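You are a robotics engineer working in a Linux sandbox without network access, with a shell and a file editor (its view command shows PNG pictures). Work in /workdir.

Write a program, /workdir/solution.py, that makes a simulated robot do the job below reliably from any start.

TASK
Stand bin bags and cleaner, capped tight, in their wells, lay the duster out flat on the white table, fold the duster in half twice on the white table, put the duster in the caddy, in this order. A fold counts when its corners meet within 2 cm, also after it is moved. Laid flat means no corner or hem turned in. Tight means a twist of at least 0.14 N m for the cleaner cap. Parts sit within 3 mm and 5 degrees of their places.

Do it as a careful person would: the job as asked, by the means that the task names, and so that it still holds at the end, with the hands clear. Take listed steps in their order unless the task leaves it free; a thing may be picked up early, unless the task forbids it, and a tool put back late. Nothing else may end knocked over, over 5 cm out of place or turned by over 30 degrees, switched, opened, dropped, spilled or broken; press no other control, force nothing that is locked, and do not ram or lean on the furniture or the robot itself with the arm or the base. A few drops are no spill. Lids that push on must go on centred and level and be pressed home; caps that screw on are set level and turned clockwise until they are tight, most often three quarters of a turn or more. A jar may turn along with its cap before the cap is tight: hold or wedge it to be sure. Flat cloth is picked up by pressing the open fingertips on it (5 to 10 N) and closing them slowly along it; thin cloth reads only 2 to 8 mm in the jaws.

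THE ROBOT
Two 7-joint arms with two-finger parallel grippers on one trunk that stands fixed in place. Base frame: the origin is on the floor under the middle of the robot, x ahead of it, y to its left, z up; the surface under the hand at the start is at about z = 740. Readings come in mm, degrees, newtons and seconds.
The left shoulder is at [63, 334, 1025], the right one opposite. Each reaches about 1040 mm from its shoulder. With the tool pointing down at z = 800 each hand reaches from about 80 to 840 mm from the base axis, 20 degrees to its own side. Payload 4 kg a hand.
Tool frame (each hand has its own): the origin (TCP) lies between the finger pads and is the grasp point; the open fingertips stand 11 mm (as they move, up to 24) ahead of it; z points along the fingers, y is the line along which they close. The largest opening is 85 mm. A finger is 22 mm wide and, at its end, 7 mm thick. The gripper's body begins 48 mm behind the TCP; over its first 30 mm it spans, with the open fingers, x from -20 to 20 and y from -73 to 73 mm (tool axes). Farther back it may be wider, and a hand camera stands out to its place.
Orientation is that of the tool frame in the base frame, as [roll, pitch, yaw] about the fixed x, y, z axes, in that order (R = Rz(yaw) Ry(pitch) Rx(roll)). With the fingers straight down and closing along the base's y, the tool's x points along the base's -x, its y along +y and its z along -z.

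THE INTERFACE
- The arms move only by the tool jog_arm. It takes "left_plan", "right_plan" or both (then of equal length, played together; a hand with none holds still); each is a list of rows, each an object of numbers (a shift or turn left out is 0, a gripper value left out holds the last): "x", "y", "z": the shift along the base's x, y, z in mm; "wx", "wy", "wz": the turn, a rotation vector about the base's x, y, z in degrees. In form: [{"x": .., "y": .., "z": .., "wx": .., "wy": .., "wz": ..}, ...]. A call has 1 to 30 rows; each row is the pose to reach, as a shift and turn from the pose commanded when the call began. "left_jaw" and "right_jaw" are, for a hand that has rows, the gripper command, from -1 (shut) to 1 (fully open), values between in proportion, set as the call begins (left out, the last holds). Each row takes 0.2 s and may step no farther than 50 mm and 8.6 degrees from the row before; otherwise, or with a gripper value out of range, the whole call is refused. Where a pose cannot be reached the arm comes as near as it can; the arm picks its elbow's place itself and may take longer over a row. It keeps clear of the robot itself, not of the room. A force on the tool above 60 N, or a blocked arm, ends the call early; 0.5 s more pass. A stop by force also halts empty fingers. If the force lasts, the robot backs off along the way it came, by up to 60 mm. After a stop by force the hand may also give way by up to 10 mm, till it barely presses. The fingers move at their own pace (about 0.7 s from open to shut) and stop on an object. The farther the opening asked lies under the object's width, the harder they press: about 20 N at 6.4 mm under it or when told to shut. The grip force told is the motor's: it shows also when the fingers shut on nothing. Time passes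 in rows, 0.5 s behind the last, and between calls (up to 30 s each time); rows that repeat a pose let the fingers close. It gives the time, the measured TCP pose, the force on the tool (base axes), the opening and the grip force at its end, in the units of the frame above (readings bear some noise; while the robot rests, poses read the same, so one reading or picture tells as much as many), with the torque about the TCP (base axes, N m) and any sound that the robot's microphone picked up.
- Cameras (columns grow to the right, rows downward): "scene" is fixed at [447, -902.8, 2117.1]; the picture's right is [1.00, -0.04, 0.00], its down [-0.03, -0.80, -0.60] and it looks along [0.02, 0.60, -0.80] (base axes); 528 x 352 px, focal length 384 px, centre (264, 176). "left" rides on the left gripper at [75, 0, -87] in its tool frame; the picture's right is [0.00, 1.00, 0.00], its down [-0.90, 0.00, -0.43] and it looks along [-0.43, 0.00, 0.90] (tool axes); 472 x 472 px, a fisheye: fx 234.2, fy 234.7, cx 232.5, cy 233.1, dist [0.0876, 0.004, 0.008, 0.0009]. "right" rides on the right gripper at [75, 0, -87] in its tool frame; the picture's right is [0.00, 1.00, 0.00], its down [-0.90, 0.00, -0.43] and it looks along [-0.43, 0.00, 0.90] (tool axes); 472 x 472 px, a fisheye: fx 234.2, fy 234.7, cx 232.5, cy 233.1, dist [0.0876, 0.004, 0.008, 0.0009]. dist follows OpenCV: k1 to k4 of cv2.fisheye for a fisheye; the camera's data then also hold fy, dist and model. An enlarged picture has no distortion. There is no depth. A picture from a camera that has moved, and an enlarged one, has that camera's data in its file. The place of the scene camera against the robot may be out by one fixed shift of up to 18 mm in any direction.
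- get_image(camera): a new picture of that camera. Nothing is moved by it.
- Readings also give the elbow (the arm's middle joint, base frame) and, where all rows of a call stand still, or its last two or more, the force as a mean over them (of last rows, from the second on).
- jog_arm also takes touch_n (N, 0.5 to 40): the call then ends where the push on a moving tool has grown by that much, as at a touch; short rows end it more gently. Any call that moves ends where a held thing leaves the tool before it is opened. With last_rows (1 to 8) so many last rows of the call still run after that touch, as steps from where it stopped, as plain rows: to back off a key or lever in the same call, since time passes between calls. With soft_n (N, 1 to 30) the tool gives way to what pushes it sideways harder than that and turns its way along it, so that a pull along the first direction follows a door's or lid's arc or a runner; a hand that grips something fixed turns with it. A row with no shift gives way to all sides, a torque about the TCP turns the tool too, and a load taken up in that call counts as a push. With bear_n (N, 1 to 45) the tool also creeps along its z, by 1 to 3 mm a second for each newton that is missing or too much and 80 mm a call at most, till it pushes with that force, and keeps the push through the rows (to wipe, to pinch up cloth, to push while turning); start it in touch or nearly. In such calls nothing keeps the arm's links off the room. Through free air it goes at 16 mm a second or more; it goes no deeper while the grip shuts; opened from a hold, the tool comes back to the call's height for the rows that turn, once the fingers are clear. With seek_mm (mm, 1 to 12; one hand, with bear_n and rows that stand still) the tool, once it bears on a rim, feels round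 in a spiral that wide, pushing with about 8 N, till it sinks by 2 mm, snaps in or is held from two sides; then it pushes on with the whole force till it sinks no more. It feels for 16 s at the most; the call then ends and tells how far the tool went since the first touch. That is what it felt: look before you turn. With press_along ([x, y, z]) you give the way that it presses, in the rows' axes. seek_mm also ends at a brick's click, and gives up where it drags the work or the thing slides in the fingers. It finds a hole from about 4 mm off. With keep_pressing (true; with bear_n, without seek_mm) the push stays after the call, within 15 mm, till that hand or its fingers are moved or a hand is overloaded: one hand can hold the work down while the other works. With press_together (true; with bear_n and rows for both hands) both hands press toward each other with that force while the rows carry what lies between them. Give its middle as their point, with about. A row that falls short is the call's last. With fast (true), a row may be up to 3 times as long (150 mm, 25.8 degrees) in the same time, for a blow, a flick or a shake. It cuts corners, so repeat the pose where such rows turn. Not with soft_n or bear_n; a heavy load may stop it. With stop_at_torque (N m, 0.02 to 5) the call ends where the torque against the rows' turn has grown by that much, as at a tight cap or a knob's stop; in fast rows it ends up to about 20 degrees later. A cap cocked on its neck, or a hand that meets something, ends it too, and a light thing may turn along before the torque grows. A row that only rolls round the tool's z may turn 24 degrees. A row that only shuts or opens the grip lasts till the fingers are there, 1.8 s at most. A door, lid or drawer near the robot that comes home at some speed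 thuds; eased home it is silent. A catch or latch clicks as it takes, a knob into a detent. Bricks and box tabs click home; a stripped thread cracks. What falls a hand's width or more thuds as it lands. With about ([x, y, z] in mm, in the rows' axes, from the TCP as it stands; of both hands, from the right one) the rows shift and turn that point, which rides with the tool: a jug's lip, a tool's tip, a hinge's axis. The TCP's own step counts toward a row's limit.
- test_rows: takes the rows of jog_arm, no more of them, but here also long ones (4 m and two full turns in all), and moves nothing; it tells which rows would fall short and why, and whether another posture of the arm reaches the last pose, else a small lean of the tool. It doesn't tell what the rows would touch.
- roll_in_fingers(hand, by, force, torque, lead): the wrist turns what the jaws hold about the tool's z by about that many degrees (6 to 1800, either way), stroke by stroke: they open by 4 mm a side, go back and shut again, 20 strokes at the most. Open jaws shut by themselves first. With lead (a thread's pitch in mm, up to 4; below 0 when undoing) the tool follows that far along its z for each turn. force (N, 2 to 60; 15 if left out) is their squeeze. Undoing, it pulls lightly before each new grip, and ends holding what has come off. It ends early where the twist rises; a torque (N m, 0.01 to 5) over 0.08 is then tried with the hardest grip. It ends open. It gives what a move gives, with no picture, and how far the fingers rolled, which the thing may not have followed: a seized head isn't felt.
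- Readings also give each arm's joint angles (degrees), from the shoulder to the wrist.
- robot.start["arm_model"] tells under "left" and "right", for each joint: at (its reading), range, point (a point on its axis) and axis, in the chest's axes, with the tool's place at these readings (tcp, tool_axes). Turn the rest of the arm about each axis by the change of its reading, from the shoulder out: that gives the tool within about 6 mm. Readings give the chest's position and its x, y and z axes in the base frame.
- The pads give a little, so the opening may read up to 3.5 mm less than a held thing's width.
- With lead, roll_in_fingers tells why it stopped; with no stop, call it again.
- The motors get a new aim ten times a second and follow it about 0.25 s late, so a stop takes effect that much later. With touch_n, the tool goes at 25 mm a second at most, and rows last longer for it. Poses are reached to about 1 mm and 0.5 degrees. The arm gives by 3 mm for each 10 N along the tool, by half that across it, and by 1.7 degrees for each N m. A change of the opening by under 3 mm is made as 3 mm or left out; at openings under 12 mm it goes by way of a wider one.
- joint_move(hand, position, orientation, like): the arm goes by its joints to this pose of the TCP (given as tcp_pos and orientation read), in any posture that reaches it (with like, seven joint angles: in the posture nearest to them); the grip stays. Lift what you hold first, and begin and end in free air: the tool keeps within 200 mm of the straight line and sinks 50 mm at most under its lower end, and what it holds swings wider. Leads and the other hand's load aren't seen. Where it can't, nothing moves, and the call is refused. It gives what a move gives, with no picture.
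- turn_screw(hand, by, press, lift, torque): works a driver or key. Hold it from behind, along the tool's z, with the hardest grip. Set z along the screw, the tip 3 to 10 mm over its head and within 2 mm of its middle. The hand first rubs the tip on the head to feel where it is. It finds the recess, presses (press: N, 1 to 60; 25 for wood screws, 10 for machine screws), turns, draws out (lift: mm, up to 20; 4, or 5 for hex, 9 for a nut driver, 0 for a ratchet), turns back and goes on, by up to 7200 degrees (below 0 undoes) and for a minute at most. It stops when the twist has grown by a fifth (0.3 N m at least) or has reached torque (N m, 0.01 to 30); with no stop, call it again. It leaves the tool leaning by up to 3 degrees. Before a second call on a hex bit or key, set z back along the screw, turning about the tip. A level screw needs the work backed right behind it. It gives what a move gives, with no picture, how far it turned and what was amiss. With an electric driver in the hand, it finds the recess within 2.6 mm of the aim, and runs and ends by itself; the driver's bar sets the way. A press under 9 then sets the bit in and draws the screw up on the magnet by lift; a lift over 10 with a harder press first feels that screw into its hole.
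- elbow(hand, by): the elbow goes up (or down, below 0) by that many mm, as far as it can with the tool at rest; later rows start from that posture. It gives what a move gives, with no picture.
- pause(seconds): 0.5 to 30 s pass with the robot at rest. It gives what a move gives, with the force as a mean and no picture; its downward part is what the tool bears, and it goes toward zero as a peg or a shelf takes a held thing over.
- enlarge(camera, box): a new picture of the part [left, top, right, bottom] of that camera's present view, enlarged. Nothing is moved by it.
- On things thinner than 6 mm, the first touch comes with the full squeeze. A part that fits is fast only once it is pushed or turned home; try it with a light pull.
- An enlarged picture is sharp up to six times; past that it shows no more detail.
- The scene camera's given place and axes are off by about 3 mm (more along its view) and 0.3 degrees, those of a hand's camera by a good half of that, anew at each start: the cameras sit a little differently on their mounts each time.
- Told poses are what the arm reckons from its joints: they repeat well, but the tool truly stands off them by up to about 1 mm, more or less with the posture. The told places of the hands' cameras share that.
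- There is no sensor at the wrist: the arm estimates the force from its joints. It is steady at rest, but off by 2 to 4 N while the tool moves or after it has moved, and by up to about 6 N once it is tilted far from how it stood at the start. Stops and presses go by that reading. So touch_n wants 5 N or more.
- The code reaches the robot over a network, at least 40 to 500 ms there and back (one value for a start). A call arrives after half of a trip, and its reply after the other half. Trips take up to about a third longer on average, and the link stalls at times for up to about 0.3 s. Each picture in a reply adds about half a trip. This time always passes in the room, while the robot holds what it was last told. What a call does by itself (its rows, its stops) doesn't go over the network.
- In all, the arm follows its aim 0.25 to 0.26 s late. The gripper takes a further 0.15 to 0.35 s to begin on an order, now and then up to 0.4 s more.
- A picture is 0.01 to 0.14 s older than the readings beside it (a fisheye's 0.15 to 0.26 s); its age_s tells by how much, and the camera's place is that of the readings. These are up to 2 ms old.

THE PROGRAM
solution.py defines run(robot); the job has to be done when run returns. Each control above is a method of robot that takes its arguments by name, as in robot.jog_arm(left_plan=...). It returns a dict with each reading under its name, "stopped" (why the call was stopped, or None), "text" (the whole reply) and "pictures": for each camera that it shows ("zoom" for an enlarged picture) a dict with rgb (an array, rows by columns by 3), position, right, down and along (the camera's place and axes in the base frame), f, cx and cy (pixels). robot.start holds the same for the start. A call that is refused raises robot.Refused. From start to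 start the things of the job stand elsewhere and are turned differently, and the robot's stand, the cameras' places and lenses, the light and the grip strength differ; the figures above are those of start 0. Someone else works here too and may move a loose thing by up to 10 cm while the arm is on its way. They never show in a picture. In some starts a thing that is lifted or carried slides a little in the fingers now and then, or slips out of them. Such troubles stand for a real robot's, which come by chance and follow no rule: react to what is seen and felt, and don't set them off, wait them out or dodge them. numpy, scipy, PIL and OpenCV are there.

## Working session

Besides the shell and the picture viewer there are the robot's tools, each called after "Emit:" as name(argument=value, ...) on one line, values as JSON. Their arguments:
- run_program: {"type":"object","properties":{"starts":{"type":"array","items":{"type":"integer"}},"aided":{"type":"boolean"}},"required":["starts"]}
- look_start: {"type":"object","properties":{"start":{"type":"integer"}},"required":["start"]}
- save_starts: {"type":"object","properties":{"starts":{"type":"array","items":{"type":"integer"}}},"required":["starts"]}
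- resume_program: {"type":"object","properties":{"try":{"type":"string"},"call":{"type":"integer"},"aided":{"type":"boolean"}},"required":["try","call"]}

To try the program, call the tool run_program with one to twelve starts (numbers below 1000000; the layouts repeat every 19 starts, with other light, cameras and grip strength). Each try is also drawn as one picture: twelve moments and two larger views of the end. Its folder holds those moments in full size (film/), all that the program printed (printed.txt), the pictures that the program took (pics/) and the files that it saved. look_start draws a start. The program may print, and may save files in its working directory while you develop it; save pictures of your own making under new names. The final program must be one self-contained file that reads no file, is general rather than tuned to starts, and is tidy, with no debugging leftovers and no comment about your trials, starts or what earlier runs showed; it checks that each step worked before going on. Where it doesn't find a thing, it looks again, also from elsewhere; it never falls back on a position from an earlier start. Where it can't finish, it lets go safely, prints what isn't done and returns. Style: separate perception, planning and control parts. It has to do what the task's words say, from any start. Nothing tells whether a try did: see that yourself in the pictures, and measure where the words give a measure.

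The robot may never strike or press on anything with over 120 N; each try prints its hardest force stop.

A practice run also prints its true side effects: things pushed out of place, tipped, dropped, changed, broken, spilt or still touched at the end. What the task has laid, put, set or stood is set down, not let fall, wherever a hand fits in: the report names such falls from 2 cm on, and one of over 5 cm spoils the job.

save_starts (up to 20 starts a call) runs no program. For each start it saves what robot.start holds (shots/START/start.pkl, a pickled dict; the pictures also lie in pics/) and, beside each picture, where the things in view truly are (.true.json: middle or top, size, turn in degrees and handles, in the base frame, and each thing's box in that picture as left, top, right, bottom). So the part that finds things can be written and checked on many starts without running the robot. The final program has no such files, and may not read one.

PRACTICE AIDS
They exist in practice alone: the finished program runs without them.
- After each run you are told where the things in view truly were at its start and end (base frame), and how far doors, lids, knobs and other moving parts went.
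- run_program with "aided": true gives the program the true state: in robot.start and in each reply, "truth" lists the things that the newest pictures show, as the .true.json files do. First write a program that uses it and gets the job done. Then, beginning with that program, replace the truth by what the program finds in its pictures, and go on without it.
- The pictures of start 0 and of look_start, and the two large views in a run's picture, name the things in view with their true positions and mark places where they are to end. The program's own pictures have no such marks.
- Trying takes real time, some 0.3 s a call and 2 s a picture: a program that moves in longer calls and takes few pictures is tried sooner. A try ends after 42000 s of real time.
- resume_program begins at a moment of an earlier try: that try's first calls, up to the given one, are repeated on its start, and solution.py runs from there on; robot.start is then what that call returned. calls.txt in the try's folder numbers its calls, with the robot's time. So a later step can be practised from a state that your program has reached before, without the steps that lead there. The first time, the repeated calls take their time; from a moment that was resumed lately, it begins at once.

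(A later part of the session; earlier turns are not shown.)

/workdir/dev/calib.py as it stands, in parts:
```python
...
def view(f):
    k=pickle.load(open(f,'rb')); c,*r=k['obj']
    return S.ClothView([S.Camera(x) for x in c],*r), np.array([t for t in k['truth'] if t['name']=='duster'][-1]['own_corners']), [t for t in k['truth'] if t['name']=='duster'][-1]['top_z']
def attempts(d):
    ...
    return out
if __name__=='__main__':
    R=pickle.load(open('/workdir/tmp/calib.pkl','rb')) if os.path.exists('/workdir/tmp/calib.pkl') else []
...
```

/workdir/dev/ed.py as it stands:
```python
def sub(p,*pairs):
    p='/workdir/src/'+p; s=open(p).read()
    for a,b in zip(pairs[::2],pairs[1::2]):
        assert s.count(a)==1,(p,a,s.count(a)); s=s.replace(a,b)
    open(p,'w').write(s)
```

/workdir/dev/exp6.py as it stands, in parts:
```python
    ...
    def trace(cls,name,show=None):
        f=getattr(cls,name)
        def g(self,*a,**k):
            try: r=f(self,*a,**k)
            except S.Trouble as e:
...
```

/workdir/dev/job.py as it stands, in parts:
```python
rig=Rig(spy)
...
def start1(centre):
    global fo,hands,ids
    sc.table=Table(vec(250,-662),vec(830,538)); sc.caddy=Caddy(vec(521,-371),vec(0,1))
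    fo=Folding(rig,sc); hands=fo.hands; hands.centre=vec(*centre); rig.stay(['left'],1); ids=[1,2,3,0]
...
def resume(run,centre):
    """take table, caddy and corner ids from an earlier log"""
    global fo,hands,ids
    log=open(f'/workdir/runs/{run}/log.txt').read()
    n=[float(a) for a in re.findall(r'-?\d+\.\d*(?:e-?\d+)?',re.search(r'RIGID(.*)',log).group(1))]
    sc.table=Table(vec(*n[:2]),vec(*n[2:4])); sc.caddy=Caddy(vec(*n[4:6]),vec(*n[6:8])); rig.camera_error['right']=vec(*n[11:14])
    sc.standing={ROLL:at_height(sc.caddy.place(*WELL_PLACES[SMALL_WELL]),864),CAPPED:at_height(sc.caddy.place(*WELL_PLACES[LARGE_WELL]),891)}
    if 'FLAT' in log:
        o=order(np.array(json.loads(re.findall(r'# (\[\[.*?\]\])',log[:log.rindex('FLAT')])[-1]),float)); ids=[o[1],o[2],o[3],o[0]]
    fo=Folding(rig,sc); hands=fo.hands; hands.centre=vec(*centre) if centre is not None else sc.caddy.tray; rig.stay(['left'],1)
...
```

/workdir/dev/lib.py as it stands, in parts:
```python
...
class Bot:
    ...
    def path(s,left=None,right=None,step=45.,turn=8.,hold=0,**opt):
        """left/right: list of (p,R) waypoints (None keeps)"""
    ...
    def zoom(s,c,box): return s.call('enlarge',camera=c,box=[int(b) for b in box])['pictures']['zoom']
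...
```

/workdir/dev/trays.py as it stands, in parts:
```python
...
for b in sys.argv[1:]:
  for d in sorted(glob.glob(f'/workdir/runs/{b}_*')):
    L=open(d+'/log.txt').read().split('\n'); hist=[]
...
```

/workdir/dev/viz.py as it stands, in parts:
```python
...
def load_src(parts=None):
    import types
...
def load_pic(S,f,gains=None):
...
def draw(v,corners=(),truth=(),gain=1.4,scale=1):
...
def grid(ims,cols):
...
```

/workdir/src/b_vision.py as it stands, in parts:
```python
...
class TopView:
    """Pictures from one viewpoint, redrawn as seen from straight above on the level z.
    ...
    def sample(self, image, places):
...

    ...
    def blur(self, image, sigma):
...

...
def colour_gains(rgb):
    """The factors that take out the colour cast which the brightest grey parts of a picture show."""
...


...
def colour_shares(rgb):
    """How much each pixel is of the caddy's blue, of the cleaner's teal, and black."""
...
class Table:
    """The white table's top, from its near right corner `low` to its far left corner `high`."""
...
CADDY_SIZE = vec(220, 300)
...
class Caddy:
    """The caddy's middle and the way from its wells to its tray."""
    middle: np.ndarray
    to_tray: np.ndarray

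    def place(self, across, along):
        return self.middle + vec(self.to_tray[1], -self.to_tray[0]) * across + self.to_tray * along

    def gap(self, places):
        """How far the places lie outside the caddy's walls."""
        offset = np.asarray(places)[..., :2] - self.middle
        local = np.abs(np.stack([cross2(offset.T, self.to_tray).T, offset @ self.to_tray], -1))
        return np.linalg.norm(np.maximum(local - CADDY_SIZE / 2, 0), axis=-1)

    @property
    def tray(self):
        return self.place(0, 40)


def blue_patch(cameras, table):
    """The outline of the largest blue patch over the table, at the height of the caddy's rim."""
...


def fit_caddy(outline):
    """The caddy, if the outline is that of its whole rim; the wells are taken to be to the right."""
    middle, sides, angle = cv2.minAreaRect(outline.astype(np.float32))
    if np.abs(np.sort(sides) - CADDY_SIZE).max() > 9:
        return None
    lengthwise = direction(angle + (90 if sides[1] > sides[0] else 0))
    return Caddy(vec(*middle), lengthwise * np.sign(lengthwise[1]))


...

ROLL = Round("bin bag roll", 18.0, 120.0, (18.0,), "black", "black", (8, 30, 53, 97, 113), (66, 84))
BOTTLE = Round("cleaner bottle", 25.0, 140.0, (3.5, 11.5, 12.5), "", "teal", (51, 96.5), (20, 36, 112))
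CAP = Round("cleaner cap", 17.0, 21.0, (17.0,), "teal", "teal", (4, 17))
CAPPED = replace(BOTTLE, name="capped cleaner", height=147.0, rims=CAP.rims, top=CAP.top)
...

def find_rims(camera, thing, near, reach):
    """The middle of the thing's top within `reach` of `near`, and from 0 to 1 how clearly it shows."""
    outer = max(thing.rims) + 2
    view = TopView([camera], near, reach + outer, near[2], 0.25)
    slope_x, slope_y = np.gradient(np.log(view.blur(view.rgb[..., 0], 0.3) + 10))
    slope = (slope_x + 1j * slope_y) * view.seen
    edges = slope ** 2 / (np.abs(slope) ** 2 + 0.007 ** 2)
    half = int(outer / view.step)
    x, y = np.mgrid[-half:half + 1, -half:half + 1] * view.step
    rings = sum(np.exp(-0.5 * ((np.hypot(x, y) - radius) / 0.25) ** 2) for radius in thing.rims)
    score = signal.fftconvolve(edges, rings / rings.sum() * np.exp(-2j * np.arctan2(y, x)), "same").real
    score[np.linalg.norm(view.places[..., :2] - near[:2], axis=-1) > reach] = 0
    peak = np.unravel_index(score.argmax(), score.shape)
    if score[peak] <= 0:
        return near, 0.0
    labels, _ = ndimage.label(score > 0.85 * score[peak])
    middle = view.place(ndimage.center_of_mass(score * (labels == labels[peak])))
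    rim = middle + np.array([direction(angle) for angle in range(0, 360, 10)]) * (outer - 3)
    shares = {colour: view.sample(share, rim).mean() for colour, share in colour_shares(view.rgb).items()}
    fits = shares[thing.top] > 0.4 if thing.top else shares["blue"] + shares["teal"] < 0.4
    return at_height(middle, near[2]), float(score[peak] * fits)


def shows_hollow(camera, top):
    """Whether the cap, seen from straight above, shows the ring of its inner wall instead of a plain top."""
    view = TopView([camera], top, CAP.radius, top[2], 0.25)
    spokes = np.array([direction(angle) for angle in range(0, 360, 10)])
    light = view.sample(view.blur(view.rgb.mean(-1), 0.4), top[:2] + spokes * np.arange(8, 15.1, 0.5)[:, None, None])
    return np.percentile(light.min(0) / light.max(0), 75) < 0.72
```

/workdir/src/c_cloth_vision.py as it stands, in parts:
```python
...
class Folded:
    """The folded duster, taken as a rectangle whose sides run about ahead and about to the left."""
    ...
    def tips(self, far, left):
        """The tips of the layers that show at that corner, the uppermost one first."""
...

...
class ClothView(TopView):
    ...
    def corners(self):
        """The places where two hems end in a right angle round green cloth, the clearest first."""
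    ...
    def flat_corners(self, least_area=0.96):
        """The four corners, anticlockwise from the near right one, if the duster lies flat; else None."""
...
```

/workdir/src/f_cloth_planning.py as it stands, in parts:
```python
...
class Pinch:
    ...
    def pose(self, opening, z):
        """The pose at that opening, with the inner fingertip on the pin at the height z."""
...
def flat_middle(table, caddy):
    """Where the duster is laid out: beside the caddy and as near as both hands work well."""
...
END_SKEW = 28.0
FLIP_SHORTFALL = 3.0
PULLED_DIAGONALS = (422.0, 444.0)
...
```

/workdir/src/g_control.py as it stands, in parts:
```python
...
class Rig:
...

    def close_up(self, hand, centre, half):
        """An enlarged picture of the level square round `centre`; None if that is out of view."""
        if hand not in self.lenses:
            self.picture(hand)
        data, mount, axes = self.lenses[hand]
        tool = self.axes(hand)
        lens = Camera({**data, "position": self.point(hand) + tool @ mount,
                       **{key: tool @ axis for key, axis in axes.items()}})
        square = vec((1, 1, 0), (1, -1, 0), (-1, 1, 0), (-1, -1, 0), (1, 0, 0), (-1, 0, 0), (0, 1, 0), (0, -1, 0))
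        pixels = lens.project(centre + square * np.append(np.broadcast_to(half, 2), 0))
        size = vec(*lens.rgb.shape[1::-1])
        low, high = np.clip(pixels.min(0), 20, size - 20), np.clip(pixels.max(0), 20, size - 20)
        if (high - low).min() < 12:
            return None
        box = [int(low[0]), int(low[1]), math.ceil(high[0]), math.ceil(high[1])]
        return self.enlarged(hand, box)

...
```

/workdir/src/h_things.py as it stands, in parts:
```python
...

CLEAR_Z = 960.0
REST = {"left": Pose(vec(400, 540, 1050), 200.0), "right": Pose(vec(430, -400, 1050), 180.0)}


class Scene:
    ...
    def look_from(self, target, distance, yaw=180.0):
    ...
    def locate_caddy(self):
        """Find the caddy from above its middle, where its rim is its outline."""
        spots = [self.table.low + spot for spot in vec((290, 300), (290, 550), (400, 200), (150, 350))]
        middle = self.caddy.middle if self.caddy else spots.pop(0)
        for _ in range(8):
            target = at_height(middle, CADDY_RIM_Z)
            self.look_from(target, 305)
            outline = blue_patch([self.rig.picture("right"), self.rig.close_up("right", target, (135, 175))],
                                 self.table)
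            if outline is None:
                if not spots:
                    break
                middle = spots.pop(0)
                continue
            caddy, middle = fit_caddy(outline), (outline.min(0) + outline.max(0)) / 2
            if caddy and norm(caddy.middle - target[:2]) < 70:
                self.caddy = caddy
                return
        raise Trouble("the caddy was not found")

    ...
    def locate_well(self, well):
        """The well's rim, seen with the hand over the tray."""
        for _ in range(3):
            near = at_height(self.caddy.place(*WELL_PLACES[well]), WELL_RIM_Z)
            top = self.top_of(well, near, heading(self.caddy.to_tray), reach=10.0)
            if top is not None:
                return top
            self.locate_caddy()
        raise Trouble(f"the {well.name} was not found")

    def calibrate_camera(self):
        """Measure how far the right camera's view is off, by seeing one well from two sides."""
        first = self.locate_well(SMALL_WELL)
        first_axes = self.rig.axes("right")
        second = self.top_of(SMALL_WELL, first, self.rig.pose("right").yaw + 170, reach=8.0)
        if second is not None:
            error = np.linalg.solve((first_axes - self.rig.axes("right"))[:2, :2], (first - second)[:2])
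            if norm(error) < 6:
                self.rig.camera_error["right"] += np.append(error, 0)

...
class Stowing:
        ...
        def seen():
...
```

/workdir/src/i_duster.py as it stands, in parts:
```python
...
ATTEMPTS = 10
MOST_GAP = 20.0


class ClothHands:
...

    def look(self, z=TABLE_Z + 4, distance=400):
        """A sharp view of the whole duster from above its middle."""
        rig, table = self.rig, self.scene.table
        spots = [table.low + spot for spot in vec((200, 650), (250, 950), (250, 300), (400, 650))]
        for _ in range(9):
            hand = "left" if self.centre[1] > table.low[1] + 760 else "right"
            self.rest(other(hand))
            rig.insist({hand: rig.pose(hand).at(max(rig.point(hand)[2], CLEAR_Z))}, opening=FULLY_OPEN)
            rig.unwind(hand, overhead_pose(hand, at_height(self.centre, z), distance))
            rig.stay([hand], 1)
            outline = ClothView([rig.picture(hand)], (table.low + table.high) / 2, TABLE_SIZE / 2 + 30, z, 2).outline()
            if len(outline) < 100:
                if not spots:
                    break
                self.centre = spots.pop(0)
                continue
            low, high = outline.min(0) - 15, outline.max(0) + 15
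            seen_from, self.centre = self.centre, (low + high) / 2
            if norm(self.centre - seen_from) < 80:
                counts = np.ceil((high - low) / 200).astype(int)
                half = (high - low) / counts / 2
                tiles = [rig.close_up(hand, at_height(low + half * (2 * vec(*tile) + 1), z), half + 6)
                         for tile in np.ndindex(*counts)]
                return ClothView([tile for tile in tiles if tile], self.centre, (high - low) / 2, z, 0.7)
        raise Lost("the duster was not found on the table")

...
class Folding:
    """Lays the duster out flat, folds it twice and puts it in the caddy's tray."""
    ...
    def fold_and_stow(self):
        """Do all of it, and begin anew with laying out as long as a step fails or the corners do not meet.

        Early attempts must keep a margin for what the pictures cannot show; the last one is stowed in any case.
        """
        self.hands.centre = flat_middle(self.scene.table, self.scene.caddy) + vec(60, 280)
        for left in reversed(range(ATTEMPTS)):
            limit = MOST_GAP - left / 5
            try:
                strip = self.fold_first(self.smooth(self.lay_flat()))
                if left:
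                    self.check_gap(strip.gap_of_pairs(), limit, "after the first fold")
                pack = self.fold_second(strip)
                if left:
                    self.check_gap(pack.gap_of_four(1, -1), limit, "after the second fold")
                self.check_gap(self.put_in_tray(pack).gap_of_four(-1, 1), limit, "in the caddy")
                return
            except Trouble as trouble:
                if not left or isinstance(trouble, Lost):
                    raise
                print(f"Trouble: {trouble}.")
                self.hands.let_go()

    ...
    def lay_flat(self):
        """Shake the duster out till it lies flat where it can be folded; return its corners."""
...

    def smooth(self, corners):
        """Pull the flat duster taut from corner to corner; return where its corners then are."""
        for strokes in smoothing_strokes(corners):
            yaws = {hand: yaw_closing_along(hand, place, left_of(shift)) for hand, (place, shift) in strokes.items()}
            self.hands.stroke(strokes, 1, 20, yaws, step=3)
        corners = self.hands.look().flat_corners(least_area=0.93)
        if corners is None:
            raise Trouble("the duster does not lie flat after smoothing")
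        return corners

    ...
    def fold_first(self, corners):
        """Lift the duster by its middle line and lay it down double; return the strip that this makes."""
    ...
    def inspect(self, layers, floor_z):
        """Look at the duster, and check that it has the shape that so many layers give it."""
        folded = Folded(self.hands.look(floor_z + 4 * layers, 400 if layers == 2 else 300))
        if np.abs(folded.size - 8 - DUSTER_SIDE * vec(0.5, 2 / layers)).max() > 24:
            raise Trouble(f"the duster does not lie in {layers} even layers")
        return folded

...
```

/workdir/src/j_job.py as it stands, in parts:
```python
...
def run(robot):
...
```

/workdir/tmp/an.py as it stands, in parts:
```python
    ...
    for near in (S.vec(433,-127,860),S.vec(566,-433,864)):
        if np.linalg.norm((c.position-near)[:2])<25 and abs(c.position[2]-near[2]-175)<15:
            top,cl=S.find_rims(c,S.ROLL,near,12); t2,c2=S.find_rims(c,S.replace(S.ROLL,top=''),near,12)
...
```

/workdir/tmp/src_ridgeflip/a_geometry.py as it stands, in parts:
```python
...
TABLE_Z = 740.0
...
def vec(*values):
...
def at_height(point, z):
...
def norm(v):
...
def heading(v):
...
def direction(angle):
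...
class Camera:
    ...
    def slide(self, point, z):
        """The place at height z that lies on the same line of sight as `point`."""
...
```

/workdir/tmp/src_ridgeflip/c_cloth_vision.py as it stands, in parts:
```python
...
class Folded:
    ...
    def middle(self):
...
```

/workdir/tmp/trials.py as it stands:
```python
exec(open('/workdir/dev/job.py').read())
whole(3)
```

View /workdir/tmp/a.png

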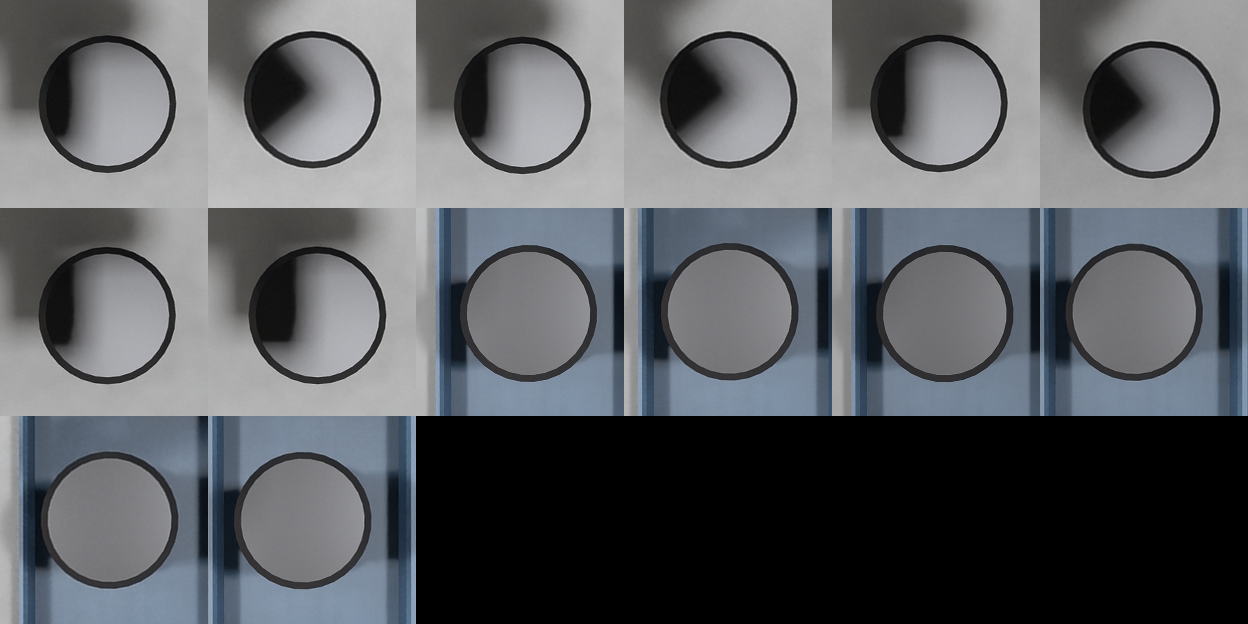

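```bash
cd /workdir; ls shots | head -30 | tr '\n' ' '; cat > tmp/rims.py <<'E'
import sys,pickle; sys.path.insert(0,'/workdir/dev')
from viz import *
S=load_src()
def truth(no):
    T={}
    for f in glob.glob(f'/workdir/shots/{no%19}/pics/*.true.json'):
        j=json.load(open(f)); j=j if isinstance(j,list) else j.get('things',j)
        for t in j:
            if 'middle' in t: T[t['name']]=np.array(t['middle'],float)
    return T
def samples(batches):
  for b in batches:
    for d in sorted(glob.glob(f'/workdir/runs/{b}_*')):
        no=int(d.split('start')[1]); T=truth(no); g=S.colour_gains(cv2.imread(sorted(glob.glob(d+'/pics/*_right.png'))[1])[...,::-1])
        X=[640,540,540,490,690,640,690,540,490,590,490,640,590,590,640,690,690,540,590][no%19]; Y=[90,-60,40,40,40,-60,40,-60,40,-60,-60,-10,90,-60,-10,40,-10,40,40][no%19]
        want=[('roll',S.ROLL,T.get('bin bag roll'),860),('bottle',S.BOTTLE,T.get('cleaner bottle'),880),('cap',S.CAP,T.get('cleaner cap'),761),('sw',S.SMALL_WELL,(X-75,Y-422),785),('lw',S.LARGE_WELL,(X+30.5,Y-422),785),('rollw',S.ROLL,(X-75,Y-422),864),('cappedw',S.CAPPED,(X+30.5,Y-422),891)]
        want=[w for w in want if w[2] is not None]
        for f in sorted(glob.glob(d+'/pics/*zoom.json')):
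            p=np.array(json.load(open(f))['position'])
            for w in list(want):
                near=S.at_height(w[2],w[3]); dz=p[2]-near[2]
                if np.linalg.norm((p-near)[:2])<25 and (abs(dz-175)<8 or (w[0]=='lw' and 200<dz<265)):
                    want=[x for x in want if x is not w]; yield no,w[0],w[1],near,load_pic(S,f[:-5]+'.png',g)
if __name__=='__main__':
    R={}
    for no,name,thing,near,c in samples(['086','088','089']):
        sc=np.arange(0.92,1.061,0.01); v=[S.find_rims(c,S.replace(thing,rims=tuple(r*k for r in thing.rims)),near,9)[1] for k in sc]
        R.setdefault(name,[]).append(f'{no}:{v[8]:.2f}/{max(v):.2f}@{sc[np.argmax(v)]:.2f}'.replace('0.','.'))
    for k,v in R.items(): print(k,*v)
E
python3 tmp/rims.py
```

```text
0 1 10 11 12 13 14 15 16 17 18 2 3 4 5 6 7 8 9 sw 38:.72/.95@.98 40:.94/.94@.99 41:.89/.95@.99 45:.94/.94@1.00 46:.79/.95@.98 47:.95/.95@1.00 48:.81/.95@.98 49:.94/.95@1.01 50:.93/.95@.99 53:.79/.96@.98 55:.91/.93@.99 56:.88/.95@.99 49:.93/.95@1.01 57:.95/.95@.99 58:.95/.95@1.00 59:.92/.95@1.01 60:.92/.95@.99 61:.95/.95@1.00 62:.95/.95@1.00 63:.93/.93@1.00 64:.94/.95@.99 66:.74/.95@.98 67:.90/.95@1.01 69:.94/.94@1.00 100:.85/.94@.99 101:.90/.95@.99 102:.95/.95@1.00 103:.92/.94@.99 104:.95/.95@1.00 105:.95/.95@1.00 106:.69/.95@.96 107:.94/.94@1.00 108:.92/.95@1.01 109:.79/.96@.98 110:.95/.95@1.00 111:.95/.95@1.00
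rollw 38:.69/.96@.96 40:.92/.96@.98 41:.87/.96@.97 45:.95/.96@.99 46:.79/.95@.97 47:.95/.96@.99 48:.79/.96@.97 49:.95/.96@.99 50:.90/.96@.98 53:.78/.96@.97 55:.91/.96@.98 56:.83/.96@.97 49:.95/.96@.99 57:.92/.96@.98 58:.94/.96@.99 59:.95/.95@1.00 60:.89/.96@.98 61:.94/.96@.99 62:.93/.95@.99 63:.95/.95@.99 64:.91/.96@.98 66:.76/.96@.97 67:.96/.96@1.00 69:.94/.96@.99 100:.84/.95@.97 101:.84/.95@.97 102:.93/.96@.99 103:.91/.96@.98 104:.92/.96@.98 105:.93/.96@.99 106:.00/.96@.94 107:.94/.96@.99 108:.96/.96@1.00 109:.81/.96@.97 110:.95/.96@.99 111:.93/.96@.98
lw 38:.72/.96@.97 40:.87/.95@.99 41:.69/.96@.98 45:.92/.95@.99 46:.71/.95@.97 47:.90/.96@.99 48:.70/.96@.98 50:.85/.95@.99 53:.71/.96@.98 55:.78/.93@.99 56:.69/.95@.98 49:.95/.95@1.00 57:.86/.96@.99 58:.90/.96@.99 59:.92/.93@.99 60:.85/.95@.99 61:.91/.96@.99 62:.88/.95@.99 63:.91/.94@.99 64:.83/.96@.98 66:.70/.95@.97 67:.95/.95@1.00 69:.91/.95@.99 100:.71/.95@.98 101:.75/.96@.98 102:.90/.95@.99 103:.84/.95@.99 104:.86/.95@.99 105:.86/.95@.99 107:.89/.94@.99 108:.96/.96@1.00 109:.73/.95@.98 110:.95/.96@.99 111:.92/.96@.99
cappedw 38:.90/.98@.98 40:.98/.98@1.00 41:.97/.98@.99 45:.98/.98@1.01 46:.96/.98@.99 47:.98/.98@1.00 48:.96/.98@.99 50:.98/.98@1.00 53:.94/.99@.98 55:.98/.98@1.00 56:.97/.98@.99 49:.97/.98@1.01 57:.98/.98@1.00 58:.98/.98@1.00 59:.97/.98@1.01 60:.98/.98@.99 61:.99/.99@1.00 62:.98/.98@1.01 63:.97/.98@1.01 64:.99/.99@1.00 66:.95/.98@.98 67:.97/.98@1.01 69:.97/.98@1.01 100:.97/.98@.99 101:.96/.98@.98 102:.98/.98@1.00 103:.98/.98@1.00 104:.98/.98@1.00 105:.98/.98@1.00 107:.98/.98@1.01 108:.96/.98@1.02 109:.96/.98@.99 110:.98/.98@1.01 111:.98/.98@1.00
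```

```bash
cd /workdir; cat > tmp/an.py <<'E'
import sys; sys.path.insert(0,'/workdir/dev')
from calib import *
for b in ('086','088','089'):
  for d in sorted(glob.glob(f'/workdir/runs/{b}_*')):
    no=int(d.split('start')[1]); fs=sorted(glob.glob(d+'/pics/*_right.png')); f=fs[1]; g=S.colour_gains(cv2.imread(f)[...,::-1])
    z=[x for x in sorted(glob.glob(d+'/pics/???_zoom.png')) if x>f][0]
    X=[640,540,540,490,690,640,690,540,490,590,490,640,590,590,640,690,690,540,590][no%19]; Y=[90,-60,40,40,40,-60,40,-60,40,-60,-60,-10,90,-60,-10,40,-10,40,40][no%19]
    o=S.blue_patch([load_pic(S,f,g),load_pic(S,z,g)],S.Table(S.vec(X-290,Y-600),S.vec(X+290,Y+600)))
    m,s,a=cv2.minAreaRect(o.astype(np.float32)); out=f'{no} f {json.load(open(f[:-4]+".json"))["f"]:.0f} caddy {np.sort(s).round()}'
    if b!='089':
        L=[]
        for a in attempts(d):
            if a['strip']:
                v,C,top=view(a['strip'][0]); C=C[a['ids']]; F=S.Folded(v); seen=[v.camera.slide(S.at_height(F.tips(1,k)[0],v.z),C[i,2]+2) for k,i in ((-1,1),(1,2))]
                L.append(f"{'LR'[int(v.camera.position[1]<Y+160)]}{(seen[1]-seen[0])[1]/(C[2]-C[1])[1]:.3f}")
                v,C,top=view(a['strip'][-1]); C=C[a['ids']]; F=S.Folded(v); seen=[v.camera.slide(S.at_height(F.tips(1,k)[0],v.z),C[i,2]+2) for k,i in ((-1,1),(1,2))]
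                L.append(f"{'LR'[int(v.camera.position[1]<Y+160)]}{(seen[1]-seen[0])[1]/(C[2]-C[1])[1]:.3f}")
        out+=' '+' '.join(sorted(L))
    print(out)
E
python3 tmp/an.py; cat shots/0/pics/*right.true.json 2>/dev/null | head -c 300; ls shots/0 shots/0/pics
```

```text
38 f 234 caddy [216. 296.] L1.003 R0.979
40 f 234 caddy [219. 300.] L0.981 L0.986 R0.981 R0.985
41 f 234 caddy [218. 297.] L0.991 R0.981
45 f 234 caddy [219. 300.] L0.990 L0.999 R0.995 R1.009
46 f 234 caddy [216. 296.] L0.989 L1.004 R0.973 R0.985
47 f 234 caddy [220. 300.] L0.998 L1.012 R0.982 R0.996
48 f 234 caddy [216. 296.] L0.983 L0.989 R0.976 R0.983
49 f 234 caddy [219. 300.] 
50 f 234 caddy [219. 298.] L0.999 L1.009 R0.987 R0.994
53 f 234 caddy [218. 296.] L0.999 R0.987
55 f 234 caddy [219. 298.] L0.987 L1.000 R0.989 R0.993
56 f 234 caddy [218. 297.] L0.980 L0.983 R0.972 R0.976
49 f 234 caddy [219. 300.] L0.985 R0.993
57 f 234 caddy [218. 297.] L0.991 L0.993 L1.000 R0.983 R0.988 R0.991
58 f 234 caddy [219. 298.] L0.993 L0.997 L0.999 R0.988 R0.993 R0.995
59 f 234 caddy [220. 300.] L0.982 R0.992
60 f 234 caddy [219. 297.] L0.992 R0.981
61 f 234 caddy [219. 298.] L1.010 R1.001
62 f 234 caddy [219. 300.] L0.983 R0.992
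63 f 234 caddy [220. 300.] L0.988 R0.984
64 f 234 caddy [219. 298.] L0.993 L0.998 L1.003 R0.986 R0.986 R0.993
66 f 234 caddy [216. 296.] L0.989 R0.979
67 f 234 caddy [220. 302.] L0.993 L0.996 L1.000 R0.991 R0.993 R0.995
69 f 234 caddy [219. 300.] L0.987 L0.990 L1.001 R0.990 R0.990 R0.991
100 f 234 caddy [218. 297.]
101 f 234 caddy [216. 297.]
102 f 234 caddy [219. 298.]
103 f 234 caddy [219. 298.]
104 f 234 caddy [219. 297.]
105 f 234 caddy [219. 298.]
106 f 234 caddy [214. 291.]
107 f 234 caddy [220. 300.]
108 f 234 caddy [220. 302.]
109 f 234 caddy [216. 296.]
110 f 234 caddy [220. 300.]
111 f 234 caddy [219. 298.]
{"time_s": 0.0, "things": [{"name": "cleaner bottle", "centre": [416.0, -391.0, 810.0], "size": [50.0, 50.0, 140.0], "yaw": 164.0, "tilt": 0, "foot_top_z": [740.0, 880.0], "box": [36, 147, 104, 191]}, {"name": "bin bag roll", "centre": [462.0, -21.0, 800.0], "size": [36.0, 36.0, 120.0], "yaw": -177.shots/0:
pics
start.pkl

shots/0/pics:
000_left.json
000_left.png
000_left.true.json
000_right.json
000_right.png
000_right.true.json
000_scene.json
000_scene.png
000_scene.true.json
```

```bash
cd /workdir; python3 - <<'E'
import sys; sys.path.insert(0,'dev')
from ed import sub
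sub('b_vision.py',
'''    """The caddy's middle and the way from its wells to its tray."""
    middle: np.ndarray
    to_tray: np.ndarray
''','''    """The caddy's middle, the way from its wells to its tray, and how large it showed against its true size."""
    middle: np.ndarray
    to_tray: np.ndarray
    scale: float
''',
'''    if np.abs(np.sort(sides) - CADDY_SIZE).max() > 9:
        return None
''','''    size = np.sort(sides) + 1.25
    scale = size.sum() / CADDY_SIZE.sum()
    if abs(scale - 1) > 0.055 or np.abs(size / scale - CADDY_SIZE).max() > 4:
        return None
''',
'lengthwise * np.sign(lengthwise[1]))','lengthwise * np.sign(lengthwise[1]), float(scale))',
'120.0, (18.0,),','120.0, (17.8,),',
'''    rings = sum(np.exp(-0.5 * ((np.hypot(x, y) - radius) / 0.25) ** 2) for radius in thing.rims)
    score = signal.fftconvolve(edges, rings / rings.sum() * np.exp(-2j * np.arctan2(y, x)), "same").real
    score[np.linalg.norm(view.places[..., :2] - near[:2], axis=-1) > reach] = 0
''','''    within = np.linalg.norm(view.places[..., :2] - near[:2], axis=-1) <= reach

    def scores(scale):
        rings = sum(np.exp(-0.5 * ((np.hypot(x, y) - radius * scale) / 0.25) ** 2) for radius in thing.rims)
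        return within * signal.fftconvolve(edges, rings / rings.sum() * np.exp(-2j * np.arctan2(y, x)), "same").real

    score = max(map(scores, np.linspace(0.965, 1.035, 7)), key=np.max)
''',
'''    rim = middle + np.array([direction(angle) for angle in range(0, 360, 10)]) * (outer - 3)
    shares = {colour: view.sample(share, rim).mean() for colour, share in colour_shares(view.rgb).items()}
''','''    rims = circles(middle, max(thing.rims) - vec(0.4, 0.9, 1.4))
    shares = {colour: view.sample(share, rims).mean(1).max() for colour, share in colour_shares(view.rgb).items()}
''',
'''    spokes = np.array([direction(angle) for angle in range(0, 360, 10)])
    light = view.sample(view.blur(view.rgb.mean(-1), 0.4), top[:2] + spokes * np.arange(8, 15.1, 0.5)[:, None, None])
''','''    light = view.sample(view.blur(view.rgb.mean(-1), 0.4), circles(top[:2], np.arange(8, 15.1, 0.5)))
''',
'''def find_rims(camera''','''def circles(middle, radii):
    return middle + np.array([direction(angle) for angle in range(0, 360, 10)]) * radii[:, None, None]


def find_rims(camera''')
sub('g_control.py',
'''    def close_up(self''','''    def rescale(self, hand, scale, distance):
        """Allow for the camera's showing things `scale` times their size from that far above."""
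        self.camera_error[hand][2] += distance * (1 / scale - 1)

    def close_up(self''')
sub('h_things.py',
'CLEAR_Z = 960.0\n','CLEAR_Z = 960.0\nCADDY_VIEW = 305.0\n',
'self.look_from(target, 305)','self.look_from(target, CADDY_VIEW)',
'''        """Measure how far the right camera's view is off, by seeing one well from two sides."""
''','''        """Measure how far the right camera's view is off, by the caddy's size and one well seen from two sides."""
        self.rig.rescale("right", self.caddy.scale, CADDY_VIEW)
''',
'self.rig.pose("right").yaw + 170, reach=8.0)','self.rig.pose("right").yaw + 170, reach=16.0)',
'if norm(error) < 6:','if norm(error) < 9:',
'heading(self.caddy.to_tray), reach=10.0)','heading(self.caddy.to_tray), reach=14.0)')
sub('f_cloth_planning.py','FLIP_SHORTFALL = 3.0','FLIP_SHORTFALL = 2.0')
sub('i_duster.py',
'''    def look(self, z=TABLE_Z + 4, distance=400):
        """A sharp view of the whole duster from above its middle."""''','''    def look(self, z=TABLE_Z + 4, distance=DUSTER_VIEW, camera=None):
        """A sharp view of the whole duster from above its middle, by the nearer hand if none is named."""''',
'''            hand = "left" if self.centre[1] > table.low[1] + 760 else "right"
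''','''            hand = camera or ("left" if self.centre[1] > table.low[1] + 760 else "right")
''',
'MOST_GAP = 20.0\n','MOST_GAP = 20.0\nDUSTER_VIEW, PACK_VIEW = 400.0, 300.0\n',
'400 if layers == 2 else 300','DUSTER_VIEW if layers == 2 else PACK_VIEW',
'limit = MOST_GAP - left / 5','limit = MOST_GAP - min(left / 2, 3.3)',
'''                strip = self.fold_first(self.smooth(self.lay_flat()))
''','''                corners = self.lay_flat()
                self.match_cameras(corners)
                strip = self.fold_first(self.smooth(corners))
''',
'''    def smooth(self, corners):''','''    def match_cameras(self, corners):
        """Once: make the left camera see the flat duster as large as the right one does."""
        if not self.rig.camera_error["left"].any():
            seen = self.hands.look(camera="left").flat_corners(least_area=0.9)
            if seen is not None:
                self.rig.rescale("left", norm(seen - seen.mean(0)) / norm(corners - corners.mean(0)), DUSTER_VIEW)

    def smooth(self, corners):''')
p='dev/job.py'; s=open(p).read()
s=s.replace("Caddy(vec(521,-371),vec(0,1))","Caddy(vec(521,-371),vec(0,1),1.)").replace("Caddy(vec(*n[4:6]),vec(*n[6:8])); rig.camera_error['right']=vec(*n[11:14])","Caddy(vec(*n[4:6]),vec(*n[6:8]),1.); rig.camera_error['right']=vec(*n[-3:])")
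s+='''trace(Folding,'match_cameras',lambda a,r:rig.camera_error)
def rigid_only():
    rims=S.find_rims; low=[]
    def spied(c,thing,near,reach):
        r=rims(c,thing,near,reach)
        if r[1]<0.85: spy.say('RIMS',thing.name,near.round(),(r[0]-near).round(1),round(r[1],2))
        return r
    S.find_rims=spied
    def only(self):
        spy.say('RIGID',sc.table,sc.caddy,rig.camera_error); self.hands.centre=flat_middle(sc.table,sc.caddy)+vec(60,280); self.hands.look()
    Folding.fold_and_stow=only; S.Rig=lambda r:rig; S.Scene=lambda r:sc; S.run(spy)
'''
open(p,'w').write(s)
E
sed -i "s/if 'middle' in t: T\[t\['name'\]\]=np.array(t\['middle'\],float)/if 'centre' in t: T[t['name']]=np.array(t['centre'],float)/" tmp/rims.py
cat > tmp/an.py <<'E'
import sys; sys.path.insert(0,'/workdir/tmp')
from rims import *
R={}
for no,name,thing,near,c in samples(['086','088','089']):
    R.setdefault(name,[]).append((round(S.find_rims(c,thing,near,12)[1],2),no))
    for o in (S.ROLL,S.BOTTLE,S.CAP):
        if o.rims!=thing.rims and name in('roll','bottle','cap'): R.setdefault(name+' as '+o.name,[]).append((-round(S.find_rims(c,o,S.at_height(near,740+o.height),25)[1],2),no))
for k,v in R.items(): print(k,len(v),sorted(v)[:6])
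E
python3 tmp/an.py
```

```text
sw 36 [(0.92, 55), (0.93, 63), (0.93, 103), (0.94, 40), (0.94, 45), (0.94, 49)]
roll 36 [(0.98, 63), (0.98, 106), (0.98, 111), (0.99, 38), (0.99, 40), (0.99, 41)]
roll as cleaner bottle 36 [(-0.57, 46), (-0.54, 106), (-0.53, 48), (-0.53, 60), (-0.53, 103), (-0.53, 109)]
roll as cleaner cap 36 [(-0.0, 38), (-0.0, 40), (-0.0, 41), (-0.0, 45), (-0.0, 46), (-0.0, 47)]
bottle 36 [(0.58, 103), (0.59, 46), (0.88, 49), (0.88, 49), (0.88, 109), (0.89, 53)]
bottle as bin bag roll 36 [(-0.0, 38), (-0.0, 40), (-0.0, 41), (-0.0, 45), (-0.0, 46), (-0.0, 47)]
bottle as cleaner cap 36 [(-0.0, 38), (-0.0, 40), (-0.0, 41), (-0.0, 45), (-0.0, 46), (-0.0, 47)]
cap 29 [(0.97, 45), (0.97, 55), (0.97, 59), (0.97, 102), (0.98, 38), (0.98, 40)]
cap as bin bag roll 29 [(-0.25, 55), (-0.2, 100), (-0.0, 38), (-0.0, 40), (-0.0, 45), (-0.0, 47)]
cap as cleaner bottle 29 [(-0.31, 58), (-0.31, 64), (-0.3, 110), (-0.29, 45), (-0.28, 102), (-0.27, 53)]
rollw 36 [(0.95, 55), (0.95, 56), (0.95, 59), (0.95, 62), (0.95, 63), (0.95, 100)]
lw 34 [(0.92, 59), (0.94, 55), (0.94, 63), (0.94, 100), (0.94, 102), (0.94, 107)]
cappedw 34 [(0.98, 38), (0.98, 40), (0.98, 41), (0.98, 45), (0.98, 46), (0.98, 47)]
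```

```bash
cd /workdir; cat > tmp/an.py <<'E'
import sys; sys.path.insert(0,'/workdir/tmp')
from rims import *
ims=[]
for no,name,thing,near,c in samples(['086','089']):
    if name=='bottle' or (name=='roll' and no in (46,48,103)):
        near=S.at_height(near,880); t,s=S.find_rims(c,S.BOTTLE,near,25); v=S.TopView([c],near,34,880,0.35); im=draw(v,truth=[t],gain=1); cv2.putText(im,f'{no} {s:.2f}',(4,14),0,0.5,(0,0,255),1); ims.append(im)
cv2.imwrite('tmp/a.png',grid(ims,7))
E
python3 tmp/an.py
```

```text
(no output)
```

View /workdir/tmp/a.png

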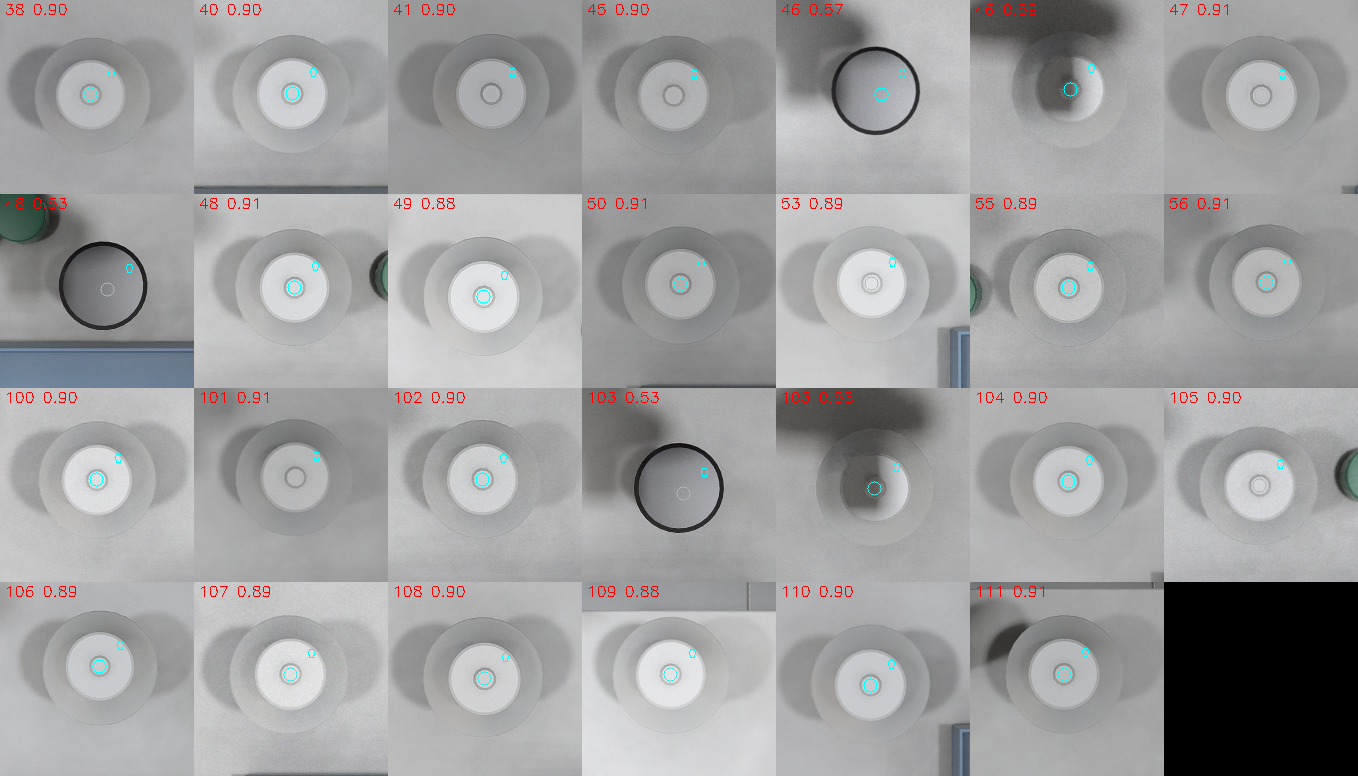

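```bash
cd /workdir && ls && wc -l src/*.py && cat dev/build.sh dev/stub.sh && cat tmp/trials.py && cat dev/job.py
```

```text
dev
mont.py
pics
runs
shots
solution.py
src
start0
tmp
  144 src/a_geometry.py
  302 src/b_vision.py
  180 src/c_cloth_vision.py
  189 src/e_planning.py
  300 src/f_cloth_planning.py
  173 src/g_control.py
  453 src/h_things.py
  361 src/i_duster.py
   43 src/j_job.py
 2145 total
cd /workdir; cat src/*.py > solution.py; python3 -m pyflakes solution.py 2>/dev/null; python3 -c "import solution"; wc -l solution.py
cd /workdir; printf "import sys; sys.path.insert(0,'/workdir/dev')\nfrom exp6 import run\n" > solution.py
exec(open('/workdir/dev/job.py').read())
whole(3)
rig=Rig(spy)
ids=[0,1,2,3]
def set_ids():
    global ids
    o=order(truth()); ids=[o[1],o[2],o[3],o[0]]
def layers():
    C=truth()[ids]; return ' '.join(f'({c[0]-C[0,0]:.0f},{c[1]-C[0,1]:.0f},z{c[2]-740:.0f})' for c in C)+f' spread {spread(C)} top {spy.thing("duster")["top_z"]-740:.0f} c1 {C[0,:2].round()}'
def pairs():
    C=truth()[ids]; f=lambda a,b:f'({a[0]-b[0]:.0f},{a[1]-b[1]:.0f},z{a[2]-740:.0f})'
    return 'left '+f(C[2],C[3])+' right '+f(C[1],C[0])+f' c4 {C[3,:2].round()} c1 {C[0,:2].round()}'
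def looked(a,v):
    save('look',v); return f'area {v.area/DUSTER_SIDE**2:.2f} runs {[round(run_length(r)) for r in v.hem_runs()]} corners {len(v.corners)}'
trace(ClothHands,'look',looked)
trace(ClothHands,'pinch',lambda a,r:{h:(p.pin.round().tolist(),round(heading(p.inward)),round(p.yaw),p.stack.layers,rig.opening(h)) for h,p in a[0].items()})
trace(ClothHands,'carry'); trace(ClothHands,'release')
trace(Folding,'_spread',lambda a,r:f'span {a[0].span:.0f} side {a[0].side} turn {a[0].turn:.0f}'); trace(Folding,'_trail')
trace(ClothHands,'clamp',lambda a,r:(rig.opening('left') if r else 0,pairs() if a[1]<70 else layers()))
trace(Folding,'inspect',lambda a,r:fmt(r)+' || '+(pairs() if a[0]==2 else layers()))
trace(Folding,'smooth',lambda a,r:shear())
def snap(name,cam='scene',box=None):
    p=spy.enlarge(camera=cam,box=box)['pictures']['zoom'] if box else spy.get_image(camera=cam)['pictures'][cam]
    spy.show(name,np.ascontiguousarray(p['rgb'][...,::-1]))
def scene_zoom(name,point,half=45):
    c=Camera(spy.get_image(camera='scene')['pictures']['scene']); u,v=c.project(point)
    snap(name,'scene',[int(u-half),int(v-half),int(u+half),int(v+half)])
def variant(options):
    import fcntl
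    with open('/workdir/tmp/counter','r+') as f:
        fcntl.flock(f,fcntl.LOCK_EX); n=int(f.read() or 0); f.seek(0); f.write(str(n+1)); f.truncate()
    o=options[n%len(options)]; spy.say('VARIANT',o); return o
def rigid():
    for h in HANDS: rig.unwind(h,REST[h])
    sc.locate_table(); sc.locate_caddy(); sc.calibrate_camera(); sc.survey([ROLL,BOTTLE,CAP])
    st=Stowing(rig,sc); st.persist(st.stand_in_well,ROLL,SMALL_WELL); st.persist(st.cap_cleaner); st.persist(st.stand_in_well,CAPPED,LARGE_WELL)
    spy.say('RIGID',sc.table,sc.caddy,rig.camera_error)
def fmt(f): return f'FL {f.corner(1,1).round()} FR {f.corner(1,-1).round()} skew {f.skew:.1f} size {f.size.round()} area {f.view.area/DUSTER_SIDE**2:.3f}'
sc=Scene(rig)
def start1(centre):
    global fo,hands,ids
    sc.table=Table(vec(250,-662),vec(830,538)); sc.caddy=Caddy(vec(521,-371),vec(0,1),1.)
    fo=Folding(rig,sc); hands=fo.hands; hands.centre=vec(*centre); rig.stay(['left'],1); ids=[1,2,3,0]
def true_flat():
    C=truth()[:,:2]; m=C.mean(0); return np.array([min(C,key=lambda c:abs(wrap(heading(c-m)-a))) for a in (-135,-45,45,135)])
def profile(name,target,half=95):
    hands.rest('left'); t=at_height(target,TABLE_Z+18)
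    eye=t+vec(-150,0,105); pose=Pose(eye,90,vec(0,25)); pose=replace(pose,point=eye-pose.axes@CAMERA_ON_TOOL)
    pose=Pose(eye,180,vec(-5,20)); pose=replace(pose,point=eye-pose.axes@CAMERA_ON_TOOL)
    pose=Pose(eye+vec(0,0,25),360,vec(0,10)); pose=replace(pose,point=pose.point-pose.axes@CAMERA_ON_TOOL)
    rig.travel('right',pose,900,opening=85,hold=2); c=rig.close_up('right',t,(60,half))
    v,u=np.mgrid[-55:30:0.25,-half:half:0.25]; P=t+u[...,None]*vec(0,-1,0)+v[...,None]*vec(0,0,-1); px=c.project(P).astype(np.float32)
    im=cv2.remap(np.clip(c.rgb*1.8,0,255).astype(np.uint8)[...,::-1],px[...,0],px[...,1],cv2.INTER_CUBIC); spy.show(name,im); hands.rest('right')
def shear():
    c=true_flat(); d=unit(c[2]+c[3]-c[0]-c[1]); return f'pred a {(c[3]-c[2])@d:.0f} b {(c[0]-c[1])@d:.0f} diag {norm(c[2]-c[0]):.0f} {norm(c[3]-c[1]):.0f} sides {[round(norm(c[i]-c[i-1])) for i in range(4)]} top {spy.thing("duster")["top_z"]-740:.0f}'
def flat_done(a,r):
    set_ids(); return 'FLAT '+shear()
trace(Folding,'lay_flat',flat_done)
def full(tries=1):
    global fo,hands
    rigid(); fo=Folding(rig,sc); hands=fo.hands; fo.fold_and_stow(tries); spy.say('END',layers())
def resume(run,centre):
    """take table, caddy and corner ids from an earlier log"""
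    global fo,hands,ids
    log=open(f'/workdir/runs/{run}/log.txt').read()
    n=[float(a) for a in re.findall(r'-?\d+\.\d*(?:e-?\d+)?',re.search(r'RIGID(.*)',log).group(1))]
    sc.table=Table(vec(*n[:2]),vec(*n[2:4])); sc.caddy=Caddy(vec(*n[4:6]),vec(*n[6:8]),1.); rig.camera_error['right']=vec(*n[-3:])
    sc.standing={ROLL:at_height(sc.caddy.place(*WELL_PLACES[SMALL_WELL]),864),CAPPED:at_height(sc.caddy.place(*WELL_PLACES[LARGE_WELL]),891)}
    if 'FLAT' in log:
        o=order(np.array(json.loads(re.findall(r'# (\[\[.*?\]\])',log[:log.rindex('FLAT')])[-1]),float)); ids=[o[1],o[2],o[3],o[0]]
    fo=Folding(rig,sc); hands=fo.hands; hands.centre=vec(*centre) if centre is not None else sc.caddy.tray; rig.stay(['left'],1)
def can(hand,pose):
    r=spy._r.test_rows(**{hand+'_plan':[rig._row(rig.pose(hand),pose)]}); return r['text'].replace('\n',' ')[:150]
trace(Folding,'_fetch')
def whole(n=None):
    lay=Folding.lay_flat; count=[0]
    def limited(self):
        count[0]+=1
        if n and count[0]>n: raise Lost('enough')
        return lay(self)
    Folding.lay_flat=limited
    S.Rig=lambda r:rig; S.Scene=lambda r:sc; f=Folding.fold_and_stow
    def g(self): spy.say('RIGID',sc.table,sc.caddy,rig.camera_error); f(self)
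    Folding.fold_and_stow=g
    S.run(spy); spy.say('END',layers())
trace(Folding,'match_cameras',lambda a,r:rig.camera_error)
def rigid_only():
    rims=S.find_rims; low=[]
    def spied(c,thing,near,reach):
        r=rims(c,thing,near,reach)
        if r[1]<0.85: spy.say('RIMS',thing.name,near.round(),(r[0]-near).round(1),round(r[1],2))
        return r
    S.find_rims=spied
    def only(self):
        spy.say('RIGID',sc.table,sc.caddy,rig.camera_error); self.hands.centre=flat_middle(sc.table,sc.caddy)+vec(60,280); self.hands.look()
    Folding.fold_and_stow=only; S.Rig=lambda r:rig; S.Scene=lambda r:sc; S.run(spy)
```

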